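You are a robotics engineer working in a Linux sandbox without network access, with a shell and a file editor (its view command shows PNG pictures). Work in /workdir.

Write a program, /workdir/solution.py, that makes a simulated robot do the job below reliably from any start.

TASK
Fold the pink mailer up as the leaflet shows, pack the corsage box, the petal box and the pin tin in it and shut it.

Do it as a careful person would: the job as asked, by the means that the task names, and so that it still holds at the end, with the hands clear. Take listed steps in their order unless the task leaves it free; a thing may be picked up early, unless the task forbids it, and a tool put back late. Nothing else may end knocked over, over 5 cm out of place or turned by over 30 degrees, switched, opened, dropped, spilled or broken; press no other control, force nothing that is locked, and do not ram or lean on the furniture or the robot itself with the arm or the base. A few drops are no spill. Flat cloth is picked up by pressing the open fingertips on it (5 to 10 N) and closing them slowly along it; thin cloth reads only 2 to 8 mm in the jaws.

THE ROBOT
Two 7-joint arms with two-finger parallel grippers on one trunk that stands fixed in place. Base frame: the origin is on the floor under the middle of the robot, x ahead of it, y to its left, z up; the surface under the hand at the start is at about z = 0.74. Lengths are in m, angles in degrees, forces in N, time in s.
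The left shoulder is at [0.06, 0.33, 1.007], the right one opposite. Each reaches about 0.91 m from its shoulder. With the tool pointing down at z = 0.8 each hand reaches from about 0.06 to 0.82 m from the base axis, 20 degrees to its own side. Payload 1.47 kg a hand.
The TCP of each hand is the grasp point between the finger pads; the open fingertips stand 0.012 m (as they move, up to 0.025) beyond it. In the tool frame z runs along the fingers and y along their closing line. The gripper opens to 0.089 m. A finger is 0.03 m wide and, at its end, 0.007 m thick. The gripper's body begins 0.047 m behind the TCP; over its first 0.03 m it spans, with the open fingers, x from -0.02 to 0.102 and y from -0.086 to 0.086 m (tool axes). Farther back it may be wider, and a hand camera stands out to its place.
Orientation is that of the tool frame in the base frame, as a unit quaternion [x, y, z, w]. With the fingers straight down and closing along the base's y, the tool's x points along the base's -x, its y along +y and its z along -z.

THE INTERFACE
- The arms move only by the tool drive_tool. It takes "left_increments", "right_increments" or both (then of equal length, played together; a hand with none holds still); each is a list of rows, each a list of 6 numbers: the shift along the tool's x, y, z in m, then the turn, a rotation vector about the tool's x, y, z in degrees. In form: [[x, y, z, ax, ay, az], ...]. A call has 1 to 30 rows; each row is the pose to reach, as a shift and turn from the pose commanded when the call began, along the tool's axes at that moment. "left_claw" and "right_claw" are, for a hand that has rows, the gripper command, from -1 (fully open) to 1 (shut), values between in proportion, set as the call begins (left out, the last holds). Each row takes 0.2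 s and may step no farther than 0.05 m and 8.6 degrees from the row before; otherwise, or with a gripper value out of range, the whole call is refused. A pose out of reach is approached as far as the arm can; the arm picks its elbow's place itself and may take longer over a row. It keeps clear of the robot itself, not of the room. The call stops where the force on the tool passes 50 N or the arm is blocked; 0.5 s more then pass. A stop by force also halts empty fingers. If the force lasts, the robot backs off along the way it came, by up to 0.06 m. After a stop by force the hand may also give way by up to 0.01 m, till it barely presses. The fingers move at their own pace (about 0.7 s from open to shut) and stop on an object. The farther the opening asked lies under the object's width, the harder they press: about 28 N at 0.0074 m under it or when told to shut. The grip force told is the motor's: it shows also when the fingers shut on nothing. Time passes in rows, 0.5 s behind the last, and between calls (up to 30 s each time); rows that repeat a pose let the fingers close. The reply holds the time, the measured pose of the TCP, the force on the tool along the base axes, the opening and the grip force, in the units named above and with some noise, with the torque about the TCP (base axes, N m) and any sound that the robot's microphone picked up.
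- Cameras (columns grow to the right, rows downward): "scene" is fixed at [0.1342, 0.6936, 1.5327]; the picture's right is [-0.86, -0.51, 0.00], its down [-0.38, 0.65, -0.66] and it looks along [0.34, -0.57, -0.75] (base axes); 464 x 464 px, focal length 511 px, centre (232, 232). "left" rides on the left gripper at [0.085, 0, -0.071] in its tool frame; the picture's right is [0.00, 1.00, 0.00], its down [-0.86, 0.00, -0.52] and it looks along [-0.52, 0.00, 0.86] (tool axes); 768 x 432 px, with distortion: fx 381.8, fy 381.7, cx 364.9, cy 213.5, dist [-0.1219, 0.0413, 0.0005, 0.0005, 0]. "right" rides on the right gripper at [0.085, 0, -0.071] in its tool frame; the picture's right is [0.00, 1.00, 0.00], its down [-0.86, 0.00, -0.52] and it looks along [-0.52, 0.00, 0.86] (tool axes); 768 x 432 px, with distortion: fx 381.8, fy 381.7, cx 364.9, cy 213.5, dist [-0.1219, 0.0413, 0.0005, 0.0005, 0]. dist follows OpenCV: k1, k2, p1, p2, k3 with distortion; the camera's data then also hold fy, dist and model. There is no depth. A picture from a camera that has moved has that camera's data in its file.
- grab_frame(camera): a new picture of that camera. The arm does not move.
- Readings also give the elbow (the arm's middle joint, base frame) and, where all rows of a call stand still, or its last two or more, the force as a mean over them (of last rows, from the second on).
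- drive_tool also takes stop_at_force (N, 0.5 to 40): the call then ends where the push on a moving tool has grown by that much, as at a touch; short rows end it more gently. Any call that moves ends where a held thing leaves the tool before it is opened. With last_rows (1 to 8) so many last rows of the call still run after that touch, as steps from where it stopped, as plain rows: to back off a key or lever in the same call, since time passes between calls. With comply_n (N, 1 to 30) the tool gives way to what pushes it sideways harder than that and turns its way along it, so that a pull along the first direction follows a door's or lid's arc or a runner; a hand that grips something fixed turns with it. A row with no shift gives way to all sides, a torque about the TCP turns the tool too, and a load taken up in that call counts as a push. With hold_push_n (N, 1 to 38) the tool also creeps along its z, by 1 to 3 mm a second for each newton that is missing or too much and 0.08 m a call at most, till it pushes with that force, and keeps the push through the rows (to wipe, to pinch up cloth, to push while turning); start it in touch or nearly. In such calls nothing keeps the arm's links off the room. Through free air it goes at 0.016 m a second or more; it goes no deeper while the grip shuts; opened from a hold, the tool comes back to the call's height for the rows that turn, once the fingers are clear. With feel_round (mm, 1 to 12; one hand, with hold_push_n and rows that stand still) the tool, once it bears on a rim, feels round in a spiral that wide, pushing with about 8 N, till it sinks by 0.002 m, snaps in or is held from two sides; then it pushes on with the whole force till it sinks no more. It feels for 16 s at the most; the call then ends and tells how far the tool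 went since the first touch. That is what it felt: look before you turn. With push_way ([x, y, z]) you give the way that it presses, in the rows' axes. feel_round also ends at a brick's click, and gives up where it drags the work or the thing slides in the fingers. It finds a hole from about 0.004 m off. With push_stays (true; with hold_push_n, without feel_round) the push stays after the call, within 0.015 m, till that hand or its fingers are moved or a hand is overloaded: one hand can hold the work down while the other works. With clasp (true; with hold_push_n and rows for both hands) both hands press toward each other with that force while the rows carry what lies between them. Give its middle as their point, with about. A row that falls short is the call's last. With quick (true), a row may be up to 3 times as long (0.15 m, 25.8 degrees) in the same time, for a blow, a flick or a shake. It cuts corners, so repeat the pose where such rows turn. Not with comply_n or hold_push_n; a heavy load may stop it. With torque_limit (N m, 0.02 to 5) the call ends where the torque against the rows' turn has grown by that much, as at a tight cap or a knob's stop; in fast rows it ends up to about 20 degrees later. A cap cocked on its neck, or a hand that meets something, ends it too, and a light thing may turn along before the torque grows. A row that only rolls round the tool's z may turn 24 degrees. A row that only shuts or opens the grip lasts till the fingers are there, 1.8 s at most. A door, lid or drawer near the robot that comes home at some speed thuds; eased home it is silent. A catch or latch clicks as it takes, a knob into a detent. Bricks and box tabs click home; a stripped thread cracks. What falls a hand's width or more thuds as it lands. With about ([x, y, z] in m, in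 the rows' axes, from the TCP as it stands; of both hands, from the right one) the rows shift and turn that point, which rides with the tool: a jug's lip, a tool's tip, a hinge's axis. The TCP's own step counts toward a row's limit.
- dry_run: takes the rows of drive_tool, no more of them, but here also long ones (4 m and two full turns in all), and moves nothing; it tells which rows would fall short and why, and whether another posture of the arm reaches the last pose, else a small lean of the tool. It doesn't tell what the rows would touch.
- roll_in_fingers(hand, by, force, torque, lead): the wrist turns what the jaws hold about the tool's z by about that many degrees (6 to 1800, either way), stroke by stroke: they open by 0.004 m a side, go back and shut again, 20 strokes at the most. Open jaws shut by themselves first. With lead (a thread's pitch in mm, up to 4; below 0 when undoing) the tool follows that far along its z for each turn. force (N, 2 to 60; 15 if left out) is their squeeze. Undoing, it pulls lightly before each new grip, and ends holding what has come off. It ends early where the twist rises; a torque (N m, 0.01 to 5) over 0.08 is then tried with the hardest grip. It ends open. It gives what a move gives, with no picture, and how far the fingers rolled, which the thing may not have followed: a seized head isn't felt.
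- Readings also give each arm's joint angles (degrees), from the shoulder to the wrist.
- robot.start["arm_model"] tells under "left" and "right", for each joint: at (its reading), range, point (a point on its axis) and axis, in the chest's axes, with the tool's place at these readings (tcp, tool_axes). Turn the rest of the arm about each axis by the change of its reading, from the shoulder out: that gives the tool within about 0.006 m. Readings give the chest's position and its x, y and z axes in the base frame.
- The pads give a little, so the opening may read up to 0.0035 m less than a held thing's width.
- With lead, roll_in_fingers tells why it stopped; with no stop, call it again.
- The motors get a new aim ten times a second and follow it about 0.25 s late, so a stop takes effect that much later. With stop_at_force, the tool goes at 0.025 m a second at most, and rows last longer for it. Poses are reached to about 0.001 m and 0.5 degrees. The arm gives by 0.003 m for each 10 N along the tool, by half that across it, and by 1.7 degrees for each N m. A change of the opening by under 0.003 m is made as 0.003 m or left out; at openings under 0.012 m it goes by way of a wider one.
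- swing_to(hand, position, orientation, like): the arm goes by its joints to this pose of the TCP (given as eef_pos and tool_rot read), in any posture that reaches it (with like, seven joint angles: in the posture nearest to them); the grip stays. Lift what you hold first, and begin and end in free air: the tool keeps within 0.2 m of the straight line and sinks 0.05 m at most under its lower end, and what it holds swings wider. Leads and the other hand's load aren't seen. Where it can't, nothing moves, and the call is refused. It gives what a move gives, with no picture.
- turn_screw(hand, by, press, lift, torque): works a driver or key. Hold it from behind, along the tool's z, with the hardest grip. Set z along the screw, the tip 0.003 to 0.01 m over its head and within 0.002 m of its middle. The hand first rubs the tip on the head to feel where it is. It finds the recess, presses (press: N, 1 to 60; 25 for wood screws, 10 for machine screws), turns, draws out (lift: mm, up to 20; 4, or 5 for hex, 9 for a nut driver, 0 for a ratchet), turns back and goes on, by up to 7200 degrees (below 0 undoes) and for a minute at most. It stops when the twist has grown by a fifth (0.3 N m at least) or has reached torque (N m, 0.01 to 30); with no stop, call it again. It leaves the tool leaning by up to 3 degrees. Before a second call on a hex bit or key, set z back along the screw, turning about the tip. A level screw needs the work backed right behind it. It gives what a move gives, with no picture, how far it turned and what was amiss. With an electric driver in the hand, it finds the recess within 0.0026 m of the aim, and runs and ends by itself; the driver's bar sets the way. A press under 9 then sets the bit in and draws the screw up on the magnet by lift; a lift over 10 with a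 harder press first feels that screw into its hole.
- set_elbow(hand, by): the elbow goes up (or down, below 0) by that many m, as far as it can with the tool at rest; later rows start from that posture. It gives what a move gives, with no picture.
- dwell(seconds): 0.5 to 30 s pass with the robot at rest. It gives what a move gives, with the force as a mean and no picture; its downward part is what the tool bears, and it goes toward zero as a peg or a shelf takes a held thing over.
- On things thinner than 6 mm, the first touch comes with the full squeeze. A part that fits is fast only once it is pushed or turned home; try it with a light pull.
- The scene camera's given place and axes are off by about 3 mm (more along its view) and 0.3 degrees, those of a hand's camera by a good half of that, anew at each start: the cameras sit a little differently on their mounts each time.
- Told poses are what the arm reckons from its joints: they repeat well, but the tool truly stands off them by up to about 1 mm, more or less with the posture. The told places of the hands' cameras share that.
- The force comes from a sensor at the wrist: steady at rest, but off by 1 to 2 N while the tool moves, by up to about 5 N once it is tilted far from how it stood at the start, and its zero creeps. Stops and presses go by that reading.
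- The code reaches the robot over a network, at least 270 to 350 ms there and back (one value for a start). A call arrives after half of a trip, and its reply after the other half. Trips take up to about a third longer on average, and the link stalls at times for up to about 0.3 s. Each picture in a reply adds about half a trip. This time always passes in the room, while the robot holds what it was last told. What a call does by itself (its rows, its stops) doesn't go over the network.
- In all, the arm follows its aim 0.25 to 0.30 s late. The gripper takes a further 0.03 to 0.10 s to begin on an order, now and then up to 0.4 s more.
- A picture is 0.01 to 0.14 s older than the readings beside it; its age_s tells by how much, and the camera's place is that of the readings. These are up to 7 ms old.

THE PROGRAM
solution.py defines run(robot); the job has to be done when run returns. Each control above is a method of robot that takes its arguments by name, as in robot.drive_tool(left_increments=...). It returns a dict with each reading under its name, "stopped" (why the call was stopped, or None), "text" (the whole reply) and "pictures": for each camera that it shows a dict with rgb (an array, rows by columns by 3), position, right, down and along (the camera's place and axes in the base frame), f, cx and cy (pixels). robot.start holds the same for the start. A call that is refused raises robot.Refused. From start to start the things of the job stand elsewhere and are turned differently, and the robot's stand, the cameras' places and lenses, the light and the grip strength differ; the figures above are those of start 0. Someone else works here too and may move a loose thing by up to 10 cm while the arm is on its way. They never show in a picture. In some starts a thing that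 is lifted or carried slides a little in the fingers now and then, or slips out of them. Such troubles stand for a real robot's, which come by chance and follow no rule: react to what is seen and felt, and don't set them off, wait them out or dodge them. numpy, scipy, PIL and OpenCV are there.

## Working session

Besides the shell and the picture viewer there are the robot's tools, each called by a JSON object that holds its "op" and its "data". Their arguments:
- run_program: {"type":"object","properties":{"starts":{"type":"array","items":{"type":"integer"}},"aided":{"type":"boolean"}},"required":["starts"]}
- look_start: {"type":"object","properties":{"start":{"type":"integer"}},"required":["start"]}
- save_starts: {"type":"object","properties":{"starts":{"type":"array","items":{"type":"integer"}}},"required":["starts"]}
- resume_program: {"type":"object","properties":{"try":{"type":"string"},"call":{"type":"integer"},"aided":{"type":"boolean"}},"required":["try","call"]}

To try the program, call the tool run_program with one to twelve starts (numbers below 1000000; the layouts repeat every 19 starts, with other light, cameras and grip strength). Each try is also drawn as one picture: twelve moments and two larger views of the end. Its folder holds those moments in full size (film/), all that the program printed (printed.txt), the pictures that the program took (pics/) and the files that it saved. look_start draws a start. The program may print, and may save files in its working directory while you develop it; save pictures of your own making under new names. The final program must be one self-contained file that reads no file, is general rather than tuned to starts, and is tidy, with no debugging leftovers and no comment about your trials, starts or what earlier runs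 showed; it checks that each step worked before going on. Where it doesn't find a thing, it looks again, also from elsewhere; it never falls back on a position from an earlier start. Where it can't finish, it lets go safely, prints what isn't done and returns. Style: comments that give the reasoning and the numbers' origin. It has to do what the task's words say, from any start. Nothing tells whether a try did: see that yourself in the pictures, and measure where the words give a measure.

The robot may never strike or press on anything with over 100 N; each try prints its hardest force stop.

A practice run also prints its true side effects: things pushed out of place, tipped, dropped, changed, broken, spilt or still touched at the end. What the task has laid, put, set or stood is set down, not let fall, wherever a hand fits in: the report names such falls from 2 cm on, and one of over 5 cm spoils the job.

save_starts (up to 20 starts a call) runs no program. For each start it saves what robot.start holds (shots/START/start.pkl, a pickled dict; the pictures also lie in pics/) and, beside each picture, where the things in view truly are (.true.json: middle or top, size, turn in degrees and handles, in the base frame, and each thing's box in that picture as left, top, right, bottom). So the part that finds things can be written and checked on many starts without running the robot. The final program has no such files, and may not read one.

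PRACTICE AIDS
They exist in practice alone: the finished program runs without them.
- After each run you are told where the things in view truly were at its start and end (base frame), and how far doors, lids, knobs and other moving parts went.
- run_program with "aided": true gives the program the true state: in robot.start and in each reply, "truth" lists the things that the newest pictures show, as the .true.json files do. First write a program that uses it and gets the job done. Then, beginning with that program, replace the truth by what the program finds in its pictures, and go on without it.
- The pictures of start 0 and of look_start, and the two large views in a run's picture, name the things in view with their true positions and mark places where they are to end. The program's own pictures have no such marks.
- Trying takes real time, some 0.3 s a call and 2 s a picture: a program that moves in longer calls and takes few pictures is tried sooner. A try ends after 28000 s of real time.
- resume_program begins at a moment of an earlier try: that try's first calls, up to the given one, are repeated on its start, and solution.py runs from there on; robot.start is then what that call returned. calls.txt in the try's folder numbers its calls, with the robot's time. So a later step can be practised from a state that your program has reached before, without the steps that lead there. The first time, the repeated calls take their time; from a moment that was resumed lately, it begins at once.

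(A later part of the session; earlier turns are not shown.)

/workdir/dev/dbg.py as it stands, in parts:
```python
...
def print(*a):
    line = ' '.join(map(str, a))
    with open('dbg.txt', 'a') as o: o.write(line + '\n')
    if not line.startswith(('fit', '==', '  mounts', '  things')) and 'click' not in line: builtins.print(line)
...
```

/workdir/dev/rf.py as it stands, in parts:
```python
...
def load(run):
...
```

View /tmp/m.png

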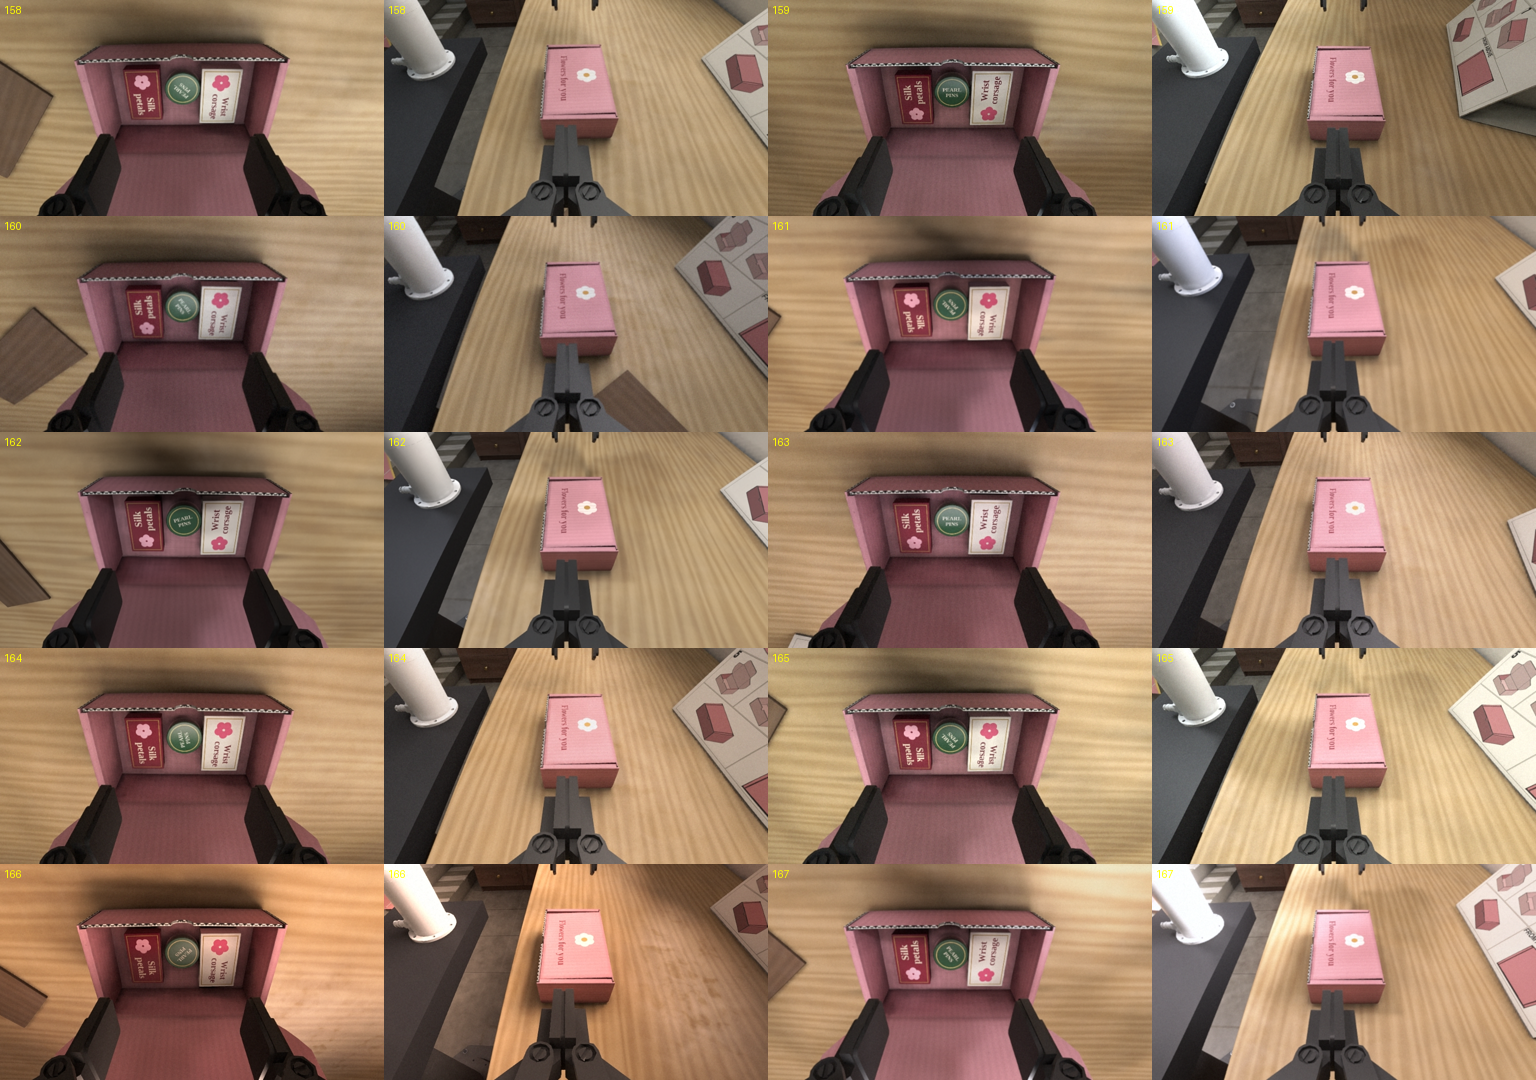

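{"op": "run_program", "data": {"starts": [168,169,170,171,172,173,174,175,176]}}

```text
start 168: the program ran to its end; ended at 6 s after 4 calls; force stops 0; side effects: none; picture: runs/120_start168/film.png
truly, at the start (base frame, m): pink mailer middle [0.447, 0.142, 0.741], turned -112.0 degrees; corsage box middle [0.571, -0.187, 0.756], turned -1.0 degrees; pink mailer inside top [0.45, 0.141, 0.743], turned -112.0 degrees; petal box middle [0.569, -0.272, 0.755], turned -1.0 degrees; pin tin middle [0.567, -0.357, 0.754], turned -1.0 degrees; pink mailer back wall middle [0.533, 0.107, 0.741], turned to -0.0 degrees (shut 90.0, open 0.0); pink mailer right outer wall middle [0.397, 0.017, 0.741], turned to 0.0 degrees (shut 90.0, open 0.0); pink mailer right back ear middle [0.484, -0.01, 0.741], turned to 0.0 degrees (shut 90.0, open 0.0); pink mailer right wall top middle [0.384, -0.016, 0.741], turned to 0.0 degrees (shut 90.0, open 0.0); pink mailer front wall middle [0.361, 0.177, 0.741], turned to 0.0 degrees (shut 90.0, open 0.0); pink mailer right front ear middle [0.314, 0.058, 0.741], turned to -0.0 degrees (shut 90.0, open 0.0); pink mailer right inner wall middle [0.371, -0.047, 0.741], turned to 0.0 degrees (shut 90.0, open 0.0); pink mailer lid middle [0.618, 0.074, 0.741], turned to 0.0 degrees (shut 90.0, open 0.0); pink mailer right lid wing middle [0.576, -0.034, 0.741], turned to 0.0 degrees (shut 90.0, open 0.0); pink mailer left outer wall middle [0.497, 0.267, 0.741], turned to 0.0 degrees (shut 90.0, open 0.0); pink mailer left back ear middle [0.579, 0.226, 0.741], turned to 0.0 degrees (shut 90.0, open 0.0)
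truly, at the end (base frame, m): pink mailer middle [0.447, 0.142, 0.741], turned -112.0 degrees; corsage box middle [0.571, -0.187, 0.756], turned -1.0 degrees; pink mailer inside top [0.45, 0.141, 0.743], turned -112.0 degrees; petal box middle [0.569, -0.272, 0.755], turned -1.0 degrees; pin tin middle [0.567, -0.357, 0.754], turned -1.0 degrees; pink mailer back wall middle [0.533, 0.107, 0.741], turned to -0.0 degrees (shut 90.0, open 0.0); pink mailer right outer wall middle [0.397, 0.017, 0.741], turned to 0.0 degrees (shut 90.0, open 0.0); pink mailer right back ear middle [0.484, -0.01, 0.741], turned to 0.0 degrees (shut 90.0, open 0.0); pink mailer right wall top middle [0.384, -0.016, 0.741], turned to 0.0 degrees (shut 90.0, open 0.0); pink mailer front wall middle [0.361, 0.177, 0.741], turned to 0.0 degrees (shut 90.0, open 0.0); pink mailer right front ear middle [0.314, 0.058, 0.741], turned to -0.0 degrees (shut 90.0, open 0.0); pink mailer right inner wall middle [0.371, -0.047, 0.741], turned to 0.0 degrees (shut 90.0, open 0.0); pink mailer lid middle [0.618, 0.074, 0.741], turned to 0.0 degrees (shut 90.0, open 0.0); pink mailer right lid wing middle [0.576, -0.034, 0.741], turned to 0.0 degrees (shut 90.0, open 0.0); pink mailer left outer wall middle [0.497, 0.267, 0.741], turned to 0.0 degrees (shut 90.0, open 0.0); pink mailer left back ear middle [0.579, 0.226, 0.741], turned to 0.0 degrees (shut 90.0, open 0.0)
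truly, parts that move: pink mailer back wall turns from 90 (shut) to 0 (open) degrees: -0 at the start, -0 to -0 on the way, -0 at the end; pink mailer right outer wall turns from 90 (shut) to 0 (open) degrees: 0 at the start, 0 to 0 on the way, 0 at the end; pink mailer right back ear turns from 90 (shut) to 0 (open) degrees: 0 at the start, 0 to 0 on the way, 0 at the end; pink mailer right wall top turns from 90 (shut) to 0 (open) degrees: 0 at the start, 0 to 0 on the way, 0 at the end; pink mailer front wall turns from 90 (shut) to 0 (open) degrees: 0 at the start, 0 to 0 on the way, 0 at the end; pink mailer right front ear turns from 90 (shut) to 0 (open) degrees: -0 at the start, -0 to -0 on the way, -0 at the end; pink mailer right inner wall turns from 90 (shut) to 0 (open) degrees: 0 at the start, 0 to 0 on the way, 0 at the end; pink mailer lid turns from 90 (shut) to 0 (open) degrees: 0 at the start, 0 to 0 on the way, 0 at the end
Stopped: swing_to was refused: it found no way there; nothing moved. Not done: finding the things, folding the mailer, packing, shutting the mailer.

start 169: the program ran to its end; ended at 756 s after 360 calls; force stops 0; side effects: none; picture: runs/120_start169/film.png
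truly, at the start (base frame, m): pink mailer middle [0.394, -0.008, 0.741], turned -124.0 degrees; corsage box middle [0.385, -0.398, 0.756], turned 121.0 degrees; pink mailer inside top [0.398, -0.01, 0.743], turned -124.0 degrees; petal box middle [0.458, -0.355, 0.755], turned 121.0 degrees; pin tin middle [0.531, -0.311, 0.754], turned 121.0 degrees; order board middle [0.458, -0.355, 0.743], turned 121.0 degrees; pink mailer back wall middle [0.472, -0.06, 0.741], turned to -0.0 degrees (shut 90.0, open 0.0); pink mailer left back ear middle [0.541, 0.047, 0.741], turned to 0.0 degrees (shut 90.0, open 0.0); pink mailer left outer wall middle [0.469, 0.104, 0.741], turned to 0.0 degrees (shut 90.0, open 0.0); pink mailer left wall top middle [0.488, 0.133, 0.741], turned to 0.0 degrees (shut 90.0, open 0.0); pink mailer lid middle [0.548, -0.11, 0.741], turned to 0.0 degrees (shut 90.0, open 0.0); pink mailer front wall middle [0.317, 0.043, 0.741], turned to 0.0 degrees (shut 90.0, open 0.0); pink mailer left lid wing middle [0.613, -0.014, 0.741], turned to 0.0 degrees (shut 90.0, open 0.0); pink mailer left front ear middle [0.388, 0.149, 0.741], turned to -0.0 degrees (shut 90.0, open 0.0); pink mailer left inner wall middle [0.507, 0.162, 0.741], turned to 0.0 degrees (shut 90.0, open 0.0); pink mailer right back ear middle [0.4, -0.165, 0.741], turned to 0.0 degrees (shut 90.0, open 0.0)
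truly, at the end (base frame, m): pink mailer left wall top middle [0.447, 0.307, 0.804], turned to 92.9 degrees (shut 90.0, open 0.0); pink mailer left outer wall middle [0.447, 0.31, 0.773], turned to 89.6 degrees (shut 90.0, open 0.0); pink mailer left lid wing middle [0.448, 0.299, 0.779], turned to 89.0 degrees (shut 90.0, open 0.0); pink mailer left inner wall middle [0.447, 0.303, 0.773], turned to 86.4 degrees (shut 90.0, open 0.0); pink mailer right wall top middle [0.446, 0.107, 0.804], turned to 92.7 degrees (shut 90.0, open 0.0); pink mailer lid middle [0.447, 0.207, 0.802], turned to 91.5 degrees (shut 90.0, open 0.0); pink mailer back wall middle [0.508, 0.206, 0.773], turned to 90.7 degrees (shut 90.0, open 0.0); pink mailer right outer wall middle [0.446, 0.103, 0.773], turned to 89.6 degrees (shut 90.0, open 0.0); pink mailer tuck flap middle [0.388, 0.207, 0.772], turned to 88.1 degrees (shut 90.0, open 0.0); pink mailer front wall middle [0.385, 0.207, 0.773], turned to 89.7 degrees (shut 90.0, open 0.0); pink mailer right inner wall middle [0.446, 0.11, 0.773], turned to 86.6 degrees (shut 90.0, open 0.0); pink mailer right lid wing middle [0.447, 0.12, 0.779], turned to 103.2 degrees (shut 90.0, open 0.0); order board middle [0.458, -0.355, 0.743], turned 121.0 degrees
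truly, parts that move: pink mailer back wall turns from 90 (shut) to 0 (open) degrees: -0 at the start, -0 to 163.1 on the way, 90.7 at the end; pink mailer left back ear turns from 90 (shut) to 0 (open) degrees: 0 at the start, -78.8 to 156.7 on the way, 89.5 at the end; pink mailer left outer wall turns from 90 (shut) to 0 (open) degrees: 0 at the start, 0 to 90.4 on the way, 89.6 at the end; pink mailer left wall top turns from 90 (shut) to 0 (open) degrees: 0 at the start, 0 to 98.8 on the way, 92.9 at the end; pink mailer lid turns from 90 (shut) to 0 (open) degrees: 0 at the start, -77.7 to 91.5 on the way, 91.5 at the end; pink mailer front wall turns from 90 (shut) to 0 (open) degrees: 0 at the start, 0 to 160.2 on the way, 89.7 at the end; pink mailer left lid wing turns from 90 (shut) to 0 (open) degrees: 0 at the start, 0 to 163.9 on the way, 89 at the end; pink mailer left front ear turns from 90 (shut) to 0 (open) degrees: -0 at the start, -74.5 to 164 on the way, 89.5 at the end
packing the petal box: trying again
The mailer is folded, packed and shut.

start 170: the program ran to its end; ended at 738 s after 347 calls; force stops 0; side effects: none; picture: runs/120_start170/film.png
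truly, at the start (base frame, m): pink mailer middle [0.408, 0.145, 0.741], turned -70.0 degrees; corsage box middle [0.47, -0.239, 0.756], turned -132.0 degrees; pink mailer inside top [0.412, 0.147, 0.743], turned -70.0 degrees; petal box middle [0.407, -0.183, 0.755], turned -132.0 degrees; pin tin middle [0.343, -0.127, 0.754], turned -132.0 degrees; pink mailer back wall middle [0.495, 0.177, 0.741], turned to -0.0 degrees (shut 90.0, open 0.0); pink mailer right outer wall middle [0.454, 0.018, 0.741], turned to 0.0 degrees (shut 90.0, open 0.0); pink mailer right back ear middle [0.537, 0.057, 0.741], turned to 0.0 degrees (shut 90.0, open 0.0); pink mailer front wall middle [0.321, 0.114, 0.741], turned to 0.0 degrees (shut 90.0, open 0.0); pink mailer right wall top middle [0.466, -0.014, 0.741], turned to 0.0 degrees (shut 90.0, open 0.0); pink mailer right front ear middle [0.365, -0.006, 0.741], turned to -0.0 degrees (shut 90.0, open 0.0); pink mailer lid middle [0.581, 0.208, 0.741], turned to 0.0 degrees (shut 90.0, open 0.0); pink mailer right inner wall middle [0.477, -0.047, 0.741], turned to 0.0 degrees (shut 90.0, open 0.0); pink mailer left outer wall middle [0.362, 0.272, 0.741], turned to 0.0 degrees (shut 90.0, open 0.0); pink mailer left back ear middle [0.451, 0.296, 0.741], turned to 0.0 degrees (shut 90.0, open 0.0); pink mailer right lid wing middle [0.622, 0.1, 0.741], turned to 0.0 degrees (shut 90.0, open 0.0)
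truly, at the end (base frame, m): pink mailer middle [0.448, 0.209, 0.741], turned -91.0 degrees; pink mailer left wall top middle [0.449, 0.309, 0.805], turned to 90.1 degrees (shut 90.0, open 0.0); pink mailer left outer wall middle [0.449, 0.313, 0.773], turned to 89.6 degrees (shut 90.0, open 0.0); pink mailer left lid wing middle [0.449, 0.302, 0.779], turned to 89.1 degrees (shut 90.0, open 0.0); pink mailer left inner wall middle [0.449, 0.306, 0.773], turned to 89.2 degrees (shut 90.0, open 0.0); pink mailer right wall top middle [0.446, 0.109, 0.804], turned to 91.7 degrees (shut 90.0, open 0.0); pink mailer lid middle [0.448, 0.209, 0.802], turned to 91.5 degrees (shut 90.0, open 0.0); pink mailer back wall middle [0.509, 0.208, 0.773], turned to 90.7 degrees (shut 90.0, open 0.0); pink mailer right outer wall middle [0.446, 0.106, 0.773], turned to 89.6 degrees (shut 90.0, open 0.0); pink mailer tuck flap middle [0.389, 0.21, 0.772], turned to 88.1 degrees (shut 90.0, open 0.0); pink mailer front wall middle [0.386, 0.21, 0.773], turned to 89.7 degrees (shut 90.0, open 0.0); pink mailer right inner wall middle [0.447, 0.113, 0.773], turned to 87.7 degrees (shut 90.0, open 0.0); pink mailer right lid wing middle [0.447, 0.123, 0.779], turned to 103.2 degrees (shut 90.0, open 0.0); order board middle [0.407, -0.183, 0.743], turned -132.0 degrees
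truly, parts that move: pink mailer back wall turns from 90 (shut) to 0 (open) degrees: -0 at the start, -0.2 to 161 on the way, 90.7 at the end; pink mailer right outer wall turns from 90 (shut) to 0 (open) degrees: 0 at the start, -0.2 to 90.4 on the way, 89.6 at the end; pink mailer right back ear turns from 90 (shut) to 0 (open) degrees: 0 at the start, -70.6 to 157.5 on the way, 89.6 at the end; pink mailer front wall turns from 90 (shut) to 0 (open) degrees: 0 at the start, 0 to 161.1 on the way, 89.7 at the end; pink mailer right wall top turns from 90 (shut) to 0 (open) degrees: 0 at the start, 0 to 98.9 on the way, 91.7 at the end; pink mailer right front ear turns from 90 (shut) to 0 (open) degrees: -0 at the start, -77.9 to 162 on the way, 89.5 at the end; pink mailer lid turns from 90 (shut) to 0 (open) degrees: 0 at the start, -75.5 to 91.5 on the way, 91.5 at the end; pink mailer right inner wall turns from 90 (shut) to 0 (open) degrees: 0 at the start, 0 to 108.6 on the way, 87.7 at the end
The mailer is folded, packed and shut.

start 171: the program ran to its end; ended at 686 s after 336 calls; force stops 0; side effects: none; picture: runs/120_start171/film.png
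truly, at the start (base frame, m): pink mailer middle [0.419, 0.2, 0.741], turned -79.0 degrees; corsage box middle [0.517, -0.177, 0.756], turned -90.0 degrees; pink mailer inside top [0.423, 0.201, 0.743], turned -79.0 degrees; petal box middle [0.432, -0.177, 0.755], turned -90.0 degrees; pin tin middle [0.347, -0.177, 0.754], turned -90.0 degrees; pink mailer lid middle [0.6, 0.234, 0.741], turned to 0.0 degrees (shut 90.0, open 0.0); pink mailer back wall middle [0.511, 0.217, 0.741], turned to -0.0 degrees (shut 90.0, open 0.0); pink mailer right lid wing middle [0.622, 0.12, 0.741], turned to 0.0 degrees (shut 90.0, open 0.0); pink mailer tuck flap middle [0.687, 0.25, 0.741], turned to -0.0 degrees (shut 90.0, open 0.0); pink mailer left lid wing middle [0.58, 0.347, 0.741], turned to 0.0 degrees (shut 90.0, open 0.0); pink mailer right back ear middle [0.533, 0.092, 0.741], turned to 0.0 degrees (shut 90.0, open 0.0); pink mailer left back ear middle [0.486, 0.342, 0.741], turned to 0.0 degrees (shut 90.0, open 0.0); order board middle [0.432, -0.177, 0.743], turned -90.0 degrees; pink mailer right outer wall middle [0.444, 0.067, 0.741], turned to 0.0 degrees (shut 90.0, open 0.0); pink mailer left outer wall middle [0.394, 0.333, 0.741], turned to 0.0 degrees (shut 90.0, open 0.0); pink mailer right wall top middle [0.45, 0.033, 0.741], turned to 0.0 degrees (shut 90.0, open 0.0)
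truly, at the end (base frame, m): pink mailer left wall top middle [0.445, 0.306, 0.804], turned to 93.4 degrees (shut 90.0, open 0.0); pink mailer left outer wall middle [0.445, 0.309, 0.773], turned to 89.6 degrees (shut 90.0, open 0.0); pink mailer left lid wing middle [0.446, 0.298, 0.779], turned to 89.0 degrees (shut 90.0, open 0.0); pink mailer left inner wall middle [0.445, 0.302, 0.773], turned to 85.9 degrees (shut 90.0, open 0.0); pink mailer right wall top middle [0.45, 0.106, 0.804], turned to 91.5 degrees (shut 90.0, open 0.0); pink mailer lid middle [0.448, 0.206, 0.802], turned to 91.5 degrees (shut 90.0, open 0.0); pink mailer back wall middle [0.508, 0.207, 0.773], turned to 90.7 degrees (shut 90.0, open 0.0); pink mailer right outer wall middle [0.45, 0.102, 0.773], turned to 89.6 degrees (shut 90.0, open 0.0); pink mailer tuck flap middle [0.389, 0.204, 0.772], turned to 88.1 degrees (shut 90.0, open 0.0); pink mailer front wall middle [0.386, 0.204, 0.773], turned to 89.7 degrees (shut 90.0, open 0.0); pink mailer right inner wall middle [0.45, 0.109, 0.773], turned to 87.8 degrees (shut 90.0, open 0.0); pink mailer right lid wing middle [0.45, 0.119, 0.779], turned to 103.2 degrees (shut 90.0, open 0.0); order board middle [0.432, -0.177, 0.743], turned -90.0 degrees
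truly, parts that move: pink mailer lid turns from 90 (shut) to 0 (open) degrees: 0 at the start, -69.7 to 91.5 on the way, 91.5 at the end; pink mailer back wall turns from 90 (shut) to 0 (open) degrees: -0 at the start, -0.1 to 155.7 on the way, 90.7 at the end; pink mailer right lid wing turns from 90 (shut) to 0 (open) degrees: 0 at the start, 0 to 172 on the way, 103.2 at the end; pink mailer tuck flap turns from 90 (shut) to 0 (open) degrees: -0 at the start, -0.2 to 148.3 on the way, 88.1 at the end; pink mailer left lid wing turns from 90 (shut) to 0 (open) degrees: 0 at the start, 0 to 164.5 on the way, 89 at the end; pink mailer right back ear turns from 90 (shut) to 0 (open) degrees: 0 at the start, -26.6 to 153.8 on the way, 89.5 at the end; pink mailer left back ear turns from 90 (shut) to 0 (open) degrees: 0 at the start, -52.7 to 162.1 on the way, 89.5 at the end; pink mailer right outer wall turns from 90 (shut) to 0 (open) degrees: 0 at the start, 0 to 90.4 on the way, 89.6 at the end
The mailer is folded, packed and shut.

start 172: the program ran to its end; ended at 702 s after 343 calls; force stops 0; side effects: none; picture: runs/120_start172/film.png
truly, at the start (base frame, m): pink mailer middle [0.343, 0.181, 0.741], turned -123.0 degrees; corsage box middle [0.448, -0.217, 0.756], turned 93.0 degrees; pink mailer inside top [0.346, 0.179, 0.743], turned -123.0 degrees; petal box middle [0.533, -0.214, 0.755], turned 93.0 degrees; pin tin middle [0.618, -0.21, 0.754], turned 93.0 degrees; pink mailer back wall middle [0.421, 0.13, 0.741], turned to -0.0 degrees (shut 90.0, open 0.0); pink mailer lid middle [0.498, 0.08, 0.741], turned to 0.0 degrees (shut 90.0, open 0.0); pink mailer left back ear middle [0.489, 0.238, 0.741], turned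 to 0.0 degrees (shut 90.0, open 0.0); pink mailer left lid wing middle [0.561, 0.177, 0.741], turned to 0.0 degrees (shut 90.0, open 0.0); pink mailer right back ear middle [0.351, 0.024, 0.741], turned to 0.0 degrees (shut 90.0, open 0.0); pink mailer right lid wing middle [0.436, -0.017, 0.741], turned to 0.0 degrees (shut 90.0, open 0.0); pink mailer left outer wall middle [0.417, 0.294, 0.741], turned to 0.0 degrees (shut 90.0, open 0.0); pink mailer tuck flap middle [0.571, 0.032, 0.741], turned to -0.0 degrees (shut 90.0, open 0.0); order board middle [0.533, -0.214, 0.743], turned 93.0 degrees; pink mailer right outer wall middle [0.269, 0.068, 0.741], turned to 0.0 degrees (shut 90.0, open 0.0); pink mailer left wall top middle [0.436, 0.323, 0.741], turned to 0.0 degrees (shut 90.0, open 0.0)
truly, at the end (base frame, m): pink mailer middle [0.445, 0.207, 0.741], turned -89.0 degrees; pink mailer left wall top middle [0.443, 0.307, 0.804], turned to 90.7 degrees (shut 90.0, open 0.0); pink mailer left outer wall middle [0.443, 0.311, 0.773], turned to 89.6 degrees (shut 90.0, open 0.0); pink mailer left lid wing middle [0.444, 0.3, 0.779], turned to 89.1 degrees (shut 90.0, open 0.0); pink mailer left inner wall middle [0.443, 0.304, 0.773], turned to 88.7 degrees (shut 90.0, open 0.0); pink mailer right wall top middle [0.448, 0.107, 0.804], turned to 92.5 degrees (shut 90.0, open 0.0); pink mailer lid middle [0.446, 0.207, 0.802], turned to 91.5 degrees (shut 90.0, open 0.0); pink mailer right outer wall middle [0.448, 0.104, 0.773], turned to 89.6 degrees (shut 90.0, open 0.0); pink mailer tuck flap middle [0.387, 0.206, 0.772], turned to 88.1 degrees (shut 90.0, open 0.0); pink mailer back wall middle [0.507, 0.209, 0.773], turned to 90.7 degrees (shut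 90.0, open 0.0); pink mailer front wall middle [0.384, 0.206, 0.773], turned to 89.7 degrees (shut 90.0, open 0.0); pink mailer right inner wall middle [0.448, 0.111, 0.773], turned to 86.8 degrees (shut 90.0, open 0.0); pink mailer right lid wing middle [0.448, 0.121, 0.779], turned to 103.2 degrees (shut 90.0, open 0.0); order board middle [0.533, -0.214, 0.743], turned 93.0 degrees
truly, parts that move: pink mailer back wall turns from 90 (shut) to 0 (open) degrees: -0 at the start, -0.3 to 163.2 on the way, 90.7 at the end; pink mailer lid turns from 90 (shut) to 0 (open) degrees: 0 at the start, -78.7 to 91.5 on the way, 91.5 at the end; pink mailer left back ear turns from 90 (shut) to 0 (open) degrees: 0 at the start, -78.8 to 159.7 on the way, 89.5 at the end; pink mailer left lid wing turns from 90 (shut) to 0 (open) degrees: 0 at the start, 0 to 161.7 on the way, 89.1 at the end; pink mailer right back ear turns from 90 (shut) to 0 (open) degrees: 0 at the start, -40.4 to 159.1 on the way, 89.6 at the end; pink mailer right lid wing turns from 90 (shut) to 0 (open) degrees: 0 at the start, 0 to 172 on the way, 103.2 at the end; pink mailer left outer wall turns from 90 (shut) to 0 (open) degrees: 0 at the start, 0 to 90.4 on the way, 89.6 at the end; pink mailer tuck flap turns from 90 (shut) to 0 (open) degrees: -0 at the start, -0 to 147.8 on the way, 88.1 at the end
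The mailer is folded, packed and shut.

start 173: the program ran to its end; ended at 704 s after 343 calls; force stops 0; side effects: none; picture: runs/120_start173/film.png
truly, at the start (base frame, m): pink mailer middle [0.372, 0.109, 0.741], turned -110.0 degrees; corsage box middle [0.432, -0.273, 0.756], turned 82.0 degrees; pink mailer inside top [0.375, 0.108, 0.743], turned -110.0 degrees; petal box middle [0.516, -0.285, 0.755], turned 82.0 degrees; pin tin middle [0.6, -0.296, 0.754], turned 82.0 degrees; pink mailer back wall middle [0.459, 0.078, 0.741], turned to -0.0 degrees (shut 90.0, open 0.0); pink mailer left back ear middle [0.501, 0.198, 0.741], turned to 0.0 degrees (shut 90.0, open 0.0); pink mailer left outer wall middle [0.417, 0.236, 0.741], turned to 0.0 degrees (shut 90.0, open 0.0); pink mailer lid middle [0.545, 0.047, 0.741], turned to 0.0 degrees (shut 90.0, open 0.0); pink mailer left wall top middle [0.428, 0.269, 0.741], turned to 0.0 degrees (shut 90.0, open 0.0); pink mailer left lid wing middle [0.585, 0.156, 0.741], turned to 0.0 degrees (shut 90.0, open 0.0); pink mailer front wall middle [0.284, 0.14, 0.741], turned to 0.0 degrees (shut 90.0, open 0.0); pink mailer left inner wall middle [0.44, 0.301, 0.741], turned to 0.0 degrees (shut 90.0, open 0.0); pink mailer left front ear middle [0.328, 0.26, 0.741], turned to -0.0 degrees (shut 90.0, open 0.0); pink mailer right back ear middle [0.415, -0.042, 0.741], turned to 0.0 degrees (shut 90.0, open 0.0); pink mailer right outer wall middle [0.326, -0.018, 0.741], turned to 0.0 degrees (shut 90.0, open 0.0)
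truly, at the end (base frame, m): pink mailer middle [0.447, 0.206, 0.741], turned -89.0 degrees; pink mailer left wall top middle [0.446, 0.306, 0.804], turned to 92.6 degrees (shut 90.0, open 0.0); pink mailer left outer wall middle [0.446, 0.31, 0.773], turned to 89.6 degrees (shut 90.0, open 0.0); pink mailer left lid wing middle [0.447, 0.299, 0.779], turned to 89.0 degrees (shut 90.0, open 0.0); pink mailer left inner wall middle [0.446, 0.303, 0.773], turned to 86.7 degrees (shut 90.0, open 0.0); pink mailer right wall top middle [0.448, 0.106, 0.804], turned to 92.8 degrees (shut 90.0, open 0.0); pink mailer lid middle [0.448, 0.206, 0.802], turned to 91.5 degrees (shut 90.0, open 0.0); pink mailer right outer wall middle [0.448, 0.103, 0.773], turned to 89.6 degrees (shut 90.0, open 0.0); pink mailer back wall middle [0.508, 0.207, 0.773], turned to 90.7 degrees (shut 90.0, open 0.0); pink mailer right inner wall middle [0.448, 0.11, 0.773], turned to 86.5 degrees (shut 90.0, open 0.0); pink mailer tuck flap middle [0.388, 0.206, 0.772], turned to 88.1 degrees (shut 90.0, open 0.0); pink mailer front wall middle [0.385, 0.206, 0.773], turned to 89.7 degrees (shut 90.0, open 0.0); pink mailer right lid wing middle [0.449, 0.12, 0.779], turned to 103.2 degrees (shut 90.0, open 0.0); order board middle [0.516, -0.285, 0.743], turned 82.0 degrees
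truly, parts that move: pink mailer back wall turns from 90 (shut) to 0 (open) degrees: -0 at the start, -0.1 to 162.9 on the way, 90.7 at the end; pink mailer left back ear turns from 90 (shut) to 0 (open) degrees: 0 at the start, -78.8 to 159.5 on the way, 89.5 at the end; pink mailer left outer wall turns from 90 (shut) to 0 (open) degrees: 0 at the start, 0 to 90.4 on the way, 89.6 at the end; pink mailer lid turns from 90 (shut) to 0 (open) degrees: 0 at the start, -77.7 to 91.5 on the way, 91.5 at the end; pink mailer left wall top turns from 90 (shut) to 0 (open) degrees: 0 at the start, 0 to 98.9 on the way, 92.6 at the end; pink mailer left lid wing turns from 90 (shut) to 0 (open) degrees: 0 at the start, 0 to 163 on the way, 89 at the end; pink mailer front wall turns from 90 (shut) to 0 (open) degrees: 0 at the start, 0 to 161.2 on the way, 89.7 at the end; pink mailer left inner wall turns from 90 (shut) to 0 (open) degrees: 0 at the start, 0 to 109.6 on the way, 86.7 at the end
The mailer is folded, packed and shut.

start 174: the program ran to its end; ended at 709 s after 346 calls; force stops 0; side effects: none; picture: runs/120_start174/film.png
truly, at the start (base frame, m): pink mailer middle [0.479, 0.035, 0.741], turned -137.0 degrees; corsage box middle [0.33, -0.241, 0.756], turned 68.0 degrees; pink mailer inside top [0.481, 0.032, 0.743], turned -137.0 degrees; petal box middle [0.41, -0.272, 0.755], turned 68.0 degrees; pin tin middle [0.489, -0.304, 0.754], turned 68.0 degrees; pink mailer front wall middle [0.415, 0.102, 0.741], turned to 0.0 degrees (shut 90.0, open 0.0); pink mailer left front ear middle [0.508, 0.189, 0.741], turned to -0.0 degrees (shut 90.0, open 0.0); pink mailer left outer wall middle [0.577, 0.128, 0.741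], turned to 0.0 degrees (shut 90.0, open 0.0); pink mailer right front ear middle [0.323, 0.014, 0.741], turned to -0.0 degrees (shut 90.0, open 0.0); pink mailer left wall top middle [0.602, 0.152, 0.741], turned to 0.0 degrees (shut 90.0, open 0.0); pink mailer back wall middle [0.543, -0.033, 0.741], turned to -0.0 degrees (shut 90.0, open 0.0); pink mailer right outer wall middle [0.381, -0.058, 0.741], turned to 0.0 degrees (shut 90.0, open 0.0); order board middle [0.41, -0.272, 0.743], turned 68.0 degrees; pink mailer left inner wall middle [0.627, 0.175, 0.741], turned to 0.0 degrees (shut 90.0, open 0.0); pink mailer left back ear middle [0.634, 0.056, 0.741], turned to 0.0 degrees (shut 90.0, open 0.0); pink mailer right wall top middle [0.355, -0.082, 0.741], turned to 0.0 degrees (shut 90.0, open 0.0)
truly, at the end (base frame, m): pink mailer middle [0.448, 0.207, 0.741], turned -88.0 degrees; pink mailer left wall top middle [0.444, 0.307, 0.804], turned to 93.4 degrees (shut 90.0, open 0.0); pink mailer left outer wall middle [0.444, 0.31, 0.773], turned to 89.6 degrees (shut 90.0, open 0.0); pink mailer left lid wing middle [0.445, 0.299, 0.779], turned to 89.0 degrees (shut 90.0, open 0.0); pink mailer left inner wall middle [0.444, 0.303, 0.773], turned to 86.0 degrees (shut 90.0, open 0.0); pink mailer right wall top middle [0.451, 0.107, 0.804], turned to 91.7 degrees (shut 90.0, open 0.0); pink mailer lid middle [0.448, 0.207, 0.802], turned to 91.5 degrees (shut 90.0, open 0.0); pink mailer tuck flap middle [0.389, 0.205, 0.772], turned to 88.1 degrees (shut 90.0, open 0.0); pink mailer front wall middle [0.386, 0.204, 0.773], turned to 89.7 degrees (shut 90.0, open 0.0); pink mailer back wall middle [0.509, 0.209, 0.773], turned to 90.7 degrees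 (shut 90.0, open 0.0); pink mailer right outer wall middle [0.451, 0.103, 0.773], turned to 89.6 degrees (shut 90.0, open 0.0); pink mailer right inner wall middle [0.451, 0.11, 0.773], turned to 87.7 degrees (shut 90.0, open 0.0); pink mailer right lid wing middle [0.452, 0.12, 0.779], turned to 103.2 degrees (shut 90.0, open 0.0); order board middle [0.41, -0.272, 0.743], turned 68.0 degrees
truly, parts that move: pink mailer front wall turns from 90 (shut) to 0 (open) degrees: 0 at the start, 0 to 160.1 on the way, 89.7 at the end; pink mailer left front ear turns from 90 (shut) to 0 (open) degrees: -0 at the start, -74.4 to 167.1 on the way, 89.5 at the end; pink mailer left outer wall turns from 90 (shut) to 0 (open) degrees: 0 at the start, 0 to 90.4 on the way, 89.6 at the end; pink mailer right front ear turns from 90 (shut) to 0 (open) degrees: -0 at the start, -74.4 to 165.8 on the way, 89.5 at the end; pink mailer left wall top turns from 90 (shut) to 0 (open) degrees: 0 at the start, 0 to 98.8 on the way, 93.4 at the end; pink mailer back wall turns from 90 (shut) to 0 (open) degrees: -0 at the start, -0 to 158.6 on the way, 90.7 at the end; pink mailer right outer wall turns from 90 (shut) to 0 (open) degrees: 0 at the start, 0 to 90.4 on the way, 89.6 at the end; pink mailer left inner wall turns from 90 (shut) to 0 (open) degrees: 0 at the start, 0 to 110.4 on the way, 86 at the end
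The mailer is folded, packed and shut.

start 175: the program ran to its end; ended at 767 s after 388 calls; force stops 0; side effects: none; picture: runs/120_start175/film.png
truly, at the start (base frame, m): pink mailer middle [0.585, 0.284, 0.741], turned -40.0 degrees; corsage box middle [0.614, -0.275, 0.756], turned -147.0 degrees; pink mailer inside top [0.588, 0.287, 0.743], turned -40.0 degrees; petal box middle [0.567, -0.204, 0.755], turned -147.0 degrees; pin tin middle [0.521, -0.132, 0.754], turned -147.0 degrees; order board middle [0.567, -0.204, 0.743], turned -147.0 degrees; pink mailer back wall middle [0.645, 0.355, 0.741], turned to -0.0 degrees (shut 90.0, open 0.0); pink mailer left outer wall middle [0.481, 0.371, 0.741], turned to 0.0 degrees (shut 90.0, open 0.0); pink mailer front wall middle [0.525, 0.213, 0.741], turned to 0.0 degrees (shut 90.0, open 0.0); pink mailer left back ear middle [0.546, 0.436, 0.741], turned to 0.0 degrees (shut 90.0, open 0.0); pink mailer left wall top middle [0.455, 0.393, 0.741], turned to 0.0 degrees (shut 90.0, open 0.0); pink mailer left front ear middle [0.428, 0.295, 0.741], turned to -0.0 degrees (shut 90.0, open 0.0); pink mailer left inner wall middle [0.428, 0.415, 0.741], turned to 0.0 degrees (shut 90.0, open 0.0); pink mailer right outer wall middle [0.688, 0.197, 0.741], turned to 0.0 degrees (shut 90.0, open 0.0); pink mailer lid middle [0.703, 0.425, 0.741], turned to 0.0 degrees (shut 90.0, open 0.0); pink mailer right back ear middle [0.742, 0.272, 0.741], turned to 0.0 degrees (shut 90.0, open 0.0)
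truly, at the end (base frame, m): pink mailer middle [0.441, 0.205, 0.741], turned -89.0 degrees; pink mailer left wall top middle [0.439, 0.305, 0.804], turned to 92.4 degrees (shut 90.0, open 0.0); pink mailer left outer wall middle [0.439, 0.309, 0.773], turned to 89.6 degrees (shut 90.0, open 0.0); pink mailer left lid wing middle [0.44, 0.297, 0.779], turned to 89.0 degrees (shut 90.0, open 0.0); pink mailer left inner wall middle [0.439, 0.301, 0.773], turned to 86.9 degrees (shut 90.0, open 0.0); pink mailer right wall top middle [0.443, 0.105, 0.804], turned to 91.3 degrees (shut 90.0, open 0.0); pink mailer lid middle [0.442, 0.205, 0.802], turned to 91.5 degrees (shut 90.0, open 0.0); pink mailer back wall middle [0.502, 0.206, 0.773], turned to 90.7 degrees (shut 90.0, open 0.0); pink mailer tuck flap middle [0.383, 0.204, 0.772], turned to 88.1 degrees (shut 90.0, open 0.0); pink mailer right outer wall middle [0.444, 0.102, 0.773], turned to 89.6 degrees (shut 90.0, open 0.0); pink mailer front wall middle [0.38, 0.204, 0.773], turned to 89.7 degrees (shut 90.0, open 0.0); pink mailer right inner wall middle [0.443, 0.109, 0.773], turned to 88.0 degrees (shut 90.0, open 0.0); pink mailer right lid wing middle [0.444, 0.118, 0.779], turned to 103.2 degrees (shut 90.0, open 0.0); order board middle [0.567, -0.204, 0.743], turned -147.0 degrees
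truly, parts that move: pink mailer back wall turns from 90 (shut) to 0 (open) degrees: -0 at the start, -0.2 to 163.1 on the way, 90.7 at the end; pink mailer left outer wall turns from 90 (shut) to 0 (open) degrees: 0 at the start, 0 to 90.4 on the way, 89.6 at the end; pink mailer front wall turns from 90 (shut) to 0 (open) degrees: 0 at the start, -0.7 to 161.4 on the way, 89.7 at the end; pink mailer left back ear turns from 90 (shut) to 0 (open) degrees: 0 at the start, -78.8 to 161.2 on the way, 89.5 at the end; pink mailer left wall top turns from 90 (shut) to 0 (open) degrees: 0 at the start, 0 to 98.8 on the way, 92.4 at the end; pink mailer left front ear turns from 90 (shut) to 0 (open) degrees: -0 at the start, -78.8 to 161.7 on the way, 89.5 at the end; pink mailer left inner wall turns from 90 (shut) to 0 (open) degrees: 0 at the start, 0 to 110.6 on the way, 86.9 at the end; pink mailer right outer wall turns from 90 (shut) to 0 (open) degrees: 0 at the start, -0.2 to 90.4 on the way, 89.6 at the end
packing the pin tin: the hand came down on something beside the pin tin; looking again
packing the pin tin: trying again
The mailer is folded, packed and shut.

start 176: the program ran to its end; ended at 729 s after 361 calls; force stops 0; side effects: none; picture: runs/120_start176/film.png
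truly, at the start (base frame, m): pink mailer middle [0.473, 0.147, 0.741], turned -62.0 degrees; corsage box middle [0.603, -0.161, 0.756], turned -25.0 degrees; pink mailer inside top [0.477, 0.149, 0.743], turned -62.0 degrees; petal box middle [0.567, -0.239, 0.755], turned -25.0 degrees; pin tin middle [0.532, -0.316, 0.754], turned -25.0 degrees; pink mailer back wall middle [0.555, 0.191, 0.741], turned to -0.0 degrees (shut 90.0, open 0.0); pink mailer lid middle [0.636, 0.234, 0.741], turned to -0.0 degrees (shut 90.0, open 0.0); pink mailer left back ear middle [0.494, 0.303, 0.741], turned to 0.0 degrees (shut 90.0, open 0.0); pink mailer left lid wing middle [0.582, 0.336, 0.741], turned to 0.0 degrees (shut 90.0, open 0.0); pink mailer right back ear middle [0.614, 0.078, 0.741], turned to 0.0 degrees (shut 90.0, open 0.0); pink mailer right lid wing middle [0.691, 0.133, 0.741], turned to 0.0 degrees (shut 90.0, open 0.0); pink mailer tuck flap middle [0.713, 0.276, 0.741], turned to -0.0 degrees (shut 90.0, open 0.0); pink mailer left outer wall middle [0.41, 0.266, 0.741], turned to 0.0 degrees (shut 90.0, open 0.0); pink mailer right outer wall middle [0.537, 0.028, 0.741], turned to 0.0 degrees (shut 90.0, open 0.0); pink mailer left wall top middle [0.393, 0.297, 0.741], turned to 0.0 degrees (shut 90.0, open 0.0); pink mailer front wall middle [0.391, 0.103, 0.741], turned to 0.0 degrees (shut 90.0, open 0.0)
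truly, at the end (base frame, m): pink mailer middle [0.446, 0.204, 0.741], turned -88.0 degrees; pink mailer left wall top middle [0.443, 0.304, 0.804], turned to 93.1 degrees (shut 90.0, open 0.0); pink mailer left outer wall middle [0.443, 0.307, 0.773], turned to 89.6 degrees (shut 90.0, open 0.0); pink mailer left lid wing middle [0.444, 0.296, 0.779], turned to 89.0 degrees (shut 90.0, open 0.0); pink mailer left inner wall middle [0.443, 0.3, 0.773], turned to 86.2 degrees (shut 90.0, open 0.0); pink mailer right wall top middle [0.448, 0.103, 0.805], turned to 89.1 degrees (shut 90.0, open 0.0); pink mailer lid middle [0.447, 0.204, 0.802], turned to 91.5 degrees (shut 90.0, open 0.0); pink mailer right outer wall middle [0.448, 0.1, 0.773], turned to 89.6 degrees (shut 90.0, open 0.0); pink mailer back wall middle [0.507, 0.205, 0.773], turned to 90.7 degrees (shut 90.0, open 0.0); pink mailer tuck flap middle [0.387, 0.202, 0.772], turned to 88.1 degrees (shut 90.0, open 0.0); pink mailer front wall middle [0.384, 0.202, 0.773], turned to 89.7 degrees (shut 90.0, open 0.0); pink mailer right inner wall middle [0.448, 0.107, 0.774], turned to 90.3 degrees (shut 90.0, open 0.0); pink mailer right lid wing middle [0.449, 0.117, 0.779], turned to 103.2 degrees (shut 90.0, open 0.0); order board middle [0.567, -0.239, 0.743], turned -25.0 degrees
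truly, parts that move: pink mailer back wall turns from 90 (shut) to 0 (open) degrees: -0 at the start, -0.1 to 163.3 on the way, 90.7 at the end; pink mailer lid turns from 90 (shut) to 0 (open) degrees: -0 at the start, -78 to 91.5 on the way, 91.5 at the end; pink mailer left back ear turns from 90 (shut) to 0 (open) degrees: 0 at the start, -78.8 to 159.8 on the way, 89.6 at the end; pink mailer left lid wing turns from 90 (shut) to 0 (open) degrees: 0 at the start, 0 to 164 on the way, 89 at the end; pink mailer right back ear turns from 90 (shut) to 0 (open) degrees: 0 at the start, -78.8 to 156.5 on the way, 89.5 at the end; pink mailer right lid wing turns from 90 (shut) to 0 (open) degrees: 0 at the start, 0 to 172 on the way, 103.2 at the end; pink mailer tuck flap turns from 90 (shut) to 0 (open) degrees: -0 at the start, -0 to 148.7 on the way, 88.1 at the end; pink mailer left outer wall turns from 90 (shut) to 0 (open) degrees: 0 at the start, 0 to 90.4 on the way, 89.6 at the end
The mailer is folded, packed and shut.
```

```bash
cd /workdir && cat runs/120_start168/calls.txt | cut -c1-260; grep -n "def swing" -B0 -A0 fin/e_rig.py; sed -n '/    def swing(/,$p' fin/e_rig.py; cat runs/120_start168/pics/000_right.json | cut -c1-100; cat runs/120_start168/pics/000_left.json | cut -c1-100
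```

```text
1 1.9 s drive_tool
2 3.4 s drive_tool
3 5.5 s drive_tool
229:    def swing(self, s, pose, inward=INWARD):
--
239:    def swings_straight(self, s, pose):
--
253:    def swing_safely(self, s, pose):
    def swing(self, s, pose, inward=INWARD):
        """Goes to a pose in free air by the joints, which also sets the posture."""
        like = self.linkage[s].posture(pose, inward[s], self.read(s, 'joint angles'))
        self.call('swing_to', hand=HAND[s], position=pose.tcp.tolist(),
                  orientation=Rot.from_matrix(pose.R).as_quat().tolist(), like=np.clip(like, -175, 175).tolist())
        self.aim[s] = pose
        self.sync(s)
        if self.last['stopped']:
            raise Hitch(self.last['stopped'])

    def swings_straight(self, s, pose):
        """Whether a swing to this pose keeps the fingertips within 0.035 m of the straight way."""
        linkage, start = self.linkage[s], self.read(s, 'joint angles')
        end = linkage.posture(pose, INWARD[s], start)
        way = np.linspace(self.aim[s].about(TIP).p, pose.about(TIP).p, 30)
        tips = (tcp + R @ TIP for _, _, tcp, R in map(linkage.stand, np.linspace(start, end, 7)))
        return all(np.linalg.norm(way - tip, axis=1).min() < 0.035 for tip in tips)

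    def unwind(self, s):
        """From move to move the elbow wanders and the joints wind up, so the posture is set anew."""
        linkage, angles, P = self.linkage[s], self.read(s, 'joint angles'), self.aim[s]
        if abs(linkage.inward(angles) - INWARD[s]) > 12 or abs(linkage.posture(P, INWARD[s], angles) - angles).max() > 60:
            self.swing_safely(s, P)

    def swing_safely(self, s, pose):
        """A swing that strays sideways sinks 0.05 m at most, so it is safe from 0.33 m above the table."""
        def high(P):
            return drawn_in(s, P.up(max(0, TABLE + 0.33 - P.tcp[2])))

        if self.swings_straight(s, pose):
            self.swing(s, pose)
        else:
            (self.swing if self.swings_straight(s, high(self.aim[s])) else self.go)(s, high(self.aim[s]))
            self.swing(s, high(pose))
            self.go(s, pose)

    def travel(self, s, pose):
        """A move through free air. Along rows the elbow drifts outward as the hand rises, so a swing is better.
        Nor do rows serve a wrist that is straight or bent backward: it would run into its stop."""
        if self.read(s, 'joint angles')[5] > 10 and not self.swings_straight(s, pose):
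            self.go(s, pose)
        else:
            self.swing_safely(s, pose)
{"position": [0.2966, -0.2611, 1.1534], "right": [0.0005, 1.0, -0.0002], "down": [0.855, -0.0003, 0.
{"position": [0.3686, 0.0879, 1.0611], "right": [-0.001, 1.0, -0.0002], "down": [0.8555, 0.001, 0.51
```

{"op": "save_starts", "data": {"starts": [168]}}

```text
shots/168: start.pkl, pics/000_scene.true.json, pics/000_right.true.json, pics/000_left.true.json
```

```bash
cd /workdir && sed -n '1,115p' fin/e_rig.py; python - <<'E'
import pickle
for s in (168,16):
    d=pickle.load(open('/workdir/shots/%d/start.pkl'%s,'rb'))
    print(s,{k:d[k] for k in d if 'joint' in k or 'eef' in k or 'elbow' in k})
E
cat runs/120_start168/calls.txt; ls runs/120_start168
```

```text
# ---------------------------------------------------------------- the arms

class Hitch(Exception):
    """A step did not go as planned; the hands are to be cleared and the step tried again."""


class Slip(Hitch):
    """The robot reports that what a hand held has left it."""


class GiveUp(Exception):
    """The job can't be finished."""


def shoulder(s):
    return V(0.06, 0.33 * s, 1.007)


def heading_from(s, p):
    """Heading of a point from this side's shoulder; the wrist turns about 175 degrees either way of it."""
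    x, y, _ = p - shoulder(s)
    return math.degrees(math.atan2(y, x))


def beyond_reach(s, p):
    """How far a point lies outside of what an upright tool reaches with the elbow still bent."""
    return np.linalg.norm((p - shoulder(s))[:2]) - 0.66


def drawn_in(s, pose):
    """The pose, moved toward the shoulder if need be: the wrist, 0.25 m up the tool, reaches 0.72 m."""
    x, y, z = pose.back(0.25).tcp - shoulder(s)
    excess = 1 - math.sqrt(max(0.09, 0.7 ** 2 - z ** 2)) / math.hypot(x, y)
    return pose.moved(V(x, y, 0) * -max(0, excess))


class Linkage:
    """The robot's own model of an arm, used to foresee and to choose where the elbow goes."""

    def __init__(self, model, side):
        self.model, self.side = {k: np.array(v, float) for k, v in model.items()}, side

    def stand(self, angles):
        """Each joint's point and axis, the TCP and the tool's axes."""
        m, R, t, points, axes = self.model, np.eye(3), V(0, 0, shoulder(1)[2]), [], []
        for point, axis, change in zip(m['point'], m['axis'], angles - m['at']):
            points.append(R @ point + t)
            axes.append(R @ axis)
            Q = spin(axis, change)
            R, t = R @ Q, t + R @ (point - Q @ point)
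        return np.array(points), np.array(axes), R @ m['tcp'] + t, R @ m['tool_axes'].T

    def inward(self, angles):
        """How far the elbow is turned from its highest place toward the other arm."""
        points = self.stand(angles)[0]
        axis, elbow = points[4] - points[0], points[3] - points[0]
        across = np.cross(axis, (0, 0, 1))
        up = np.cross(across, axis) / np.linalg.norm(axis)
        return self.side * math.degrees(math.atan2(elbow @ across, elbow @ up))

    def step(self, angles, pose, inward=None):
        """One step toward a pose with the least turning of the joints, which is how the arm follows its rows."""
        points, axes, tcp, R = self.stand(angles)
        J = np.c_[np.cross(axes, tcp - points), axes].T
        error = np.r_[pose.tcp - tcp, cv2.Rodrigues(pose.R @ R.T)[0].ravel()]
        if inward is not None:
            now = self.inward(angles)
            J = np.vstack([J, [self.inward(angles + e) - now for e in np.eye(7)]])
            error = np.r_[error, math.radians(inward - now)]
        change = np.degrees(J.T @ np.linalg.solve(J @ J.T + 1e-4 * np.eye(len(J)), error))
        return angles + change * min(1, 20 / (abs(change).max() + 1e-9))

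    def elbows(self, angles, rows):
        """Where the elbow will be after each row."""
        for row in rows:
            for _ in range(3):
                angles = self.step(angles, row)
            yield self.stand(angles)[0][3]

    def posture(self, pose, inward, near):
        """Joint angles for a pose. Of the shoulder's two ways to stand alike, that which is
        nearer to the angles given is taken, unless it is near the joints' ends at 175 degrees."""
        s, heading = self.side, heading_from(self.side, pose.tcp)
        angles = V(-s * heading, 20, 0, 110, 0, 80, s * (pose.az - heading))
        for part in np.r_[np.linspace(0, 1, 10), np.ones(10)]:
            angles = self.step(angles, Pose(pose.p, pose.az, part * pose.lean, pose.at), part * inward)
        ways = [np.r_[wrap(angles[:3] * (1, k, 1) + V(90, 0, 90) * (1 - k)), angles[3:]] for k in (1, -1)]
        return min(ways, key=lambda q: abs(q - near).max() + 1000 * max(0, abs(q[:3]).max() - 135))


ELBOW_Y = -0.375   # the room's wall stands as near as y = -0.52, and the arm is 0.12 m thick on that side
INWARD = {1: 0, -1: 40}    # the right arm reaches across; its elbow turned in keeps its wrist bent


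class Arms:
    """Moves the tools along poses in the base frame. Everything is keyed by side."""

    def __init__(self, robot):
        self.robot, self.last, self.aim, self.clicks = robot, robot.start, {}, 0
        self.linkage = {s: Linkage(robot.start['arm_model'][HAND[s]], s) for s in HAND}
        for s in HAND:
            self.sync(s)

    def read(self, s, what):
        return np.array(self.last[HAND[s] + '_' + what], float)

    def opening(self, s):
        return float(self.read(s, 'opening'))

    def push(self, s):
        """Upward force on the tool."""
        return self.read(s, 'force')[2]

168 {'left_eef_pos': [0.4544, 0.0874, 0.9903], 'left_joint angles': [28.2, -2.0, 3.3, 115.4, 0.1, 66.7, -148.4], 'left_elbow': [0.095, 0.3069, 1.3018], 'right_eef_pos': [0.3819, -0.261, 1.083], 'right_joint angles': [74.1, -43.9, -40.8, 123.2, -27.0, 92.5, -139.0], 'right_elbow': [0.0451, -0.5069, 1.2461]}
16 {'left_eef_pos': [0.4313, 0.1678, 1.0012], 'left_joint angles': [39.1, -13.9, -14.1, 125.4, -3.6, 68.2, -153.3], 'left_elbow': [0.052, 0.3529, 1.3041], 'right_eef_pos': [0.3875, -0.2528, 1.0499], 'right_joint angles': [73.8, -43.0, -42.9, 128.0, -27.7, 86.6, -138.6], 'right_elbow': [0.0468, -0.5051, 1.2479]}
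1 1.9 s drive_tool
2 3.4 s drive_tool
3 5.5 s drive_tool
calls.txt
film
film.png
pics
printed.txt
solution.py
```

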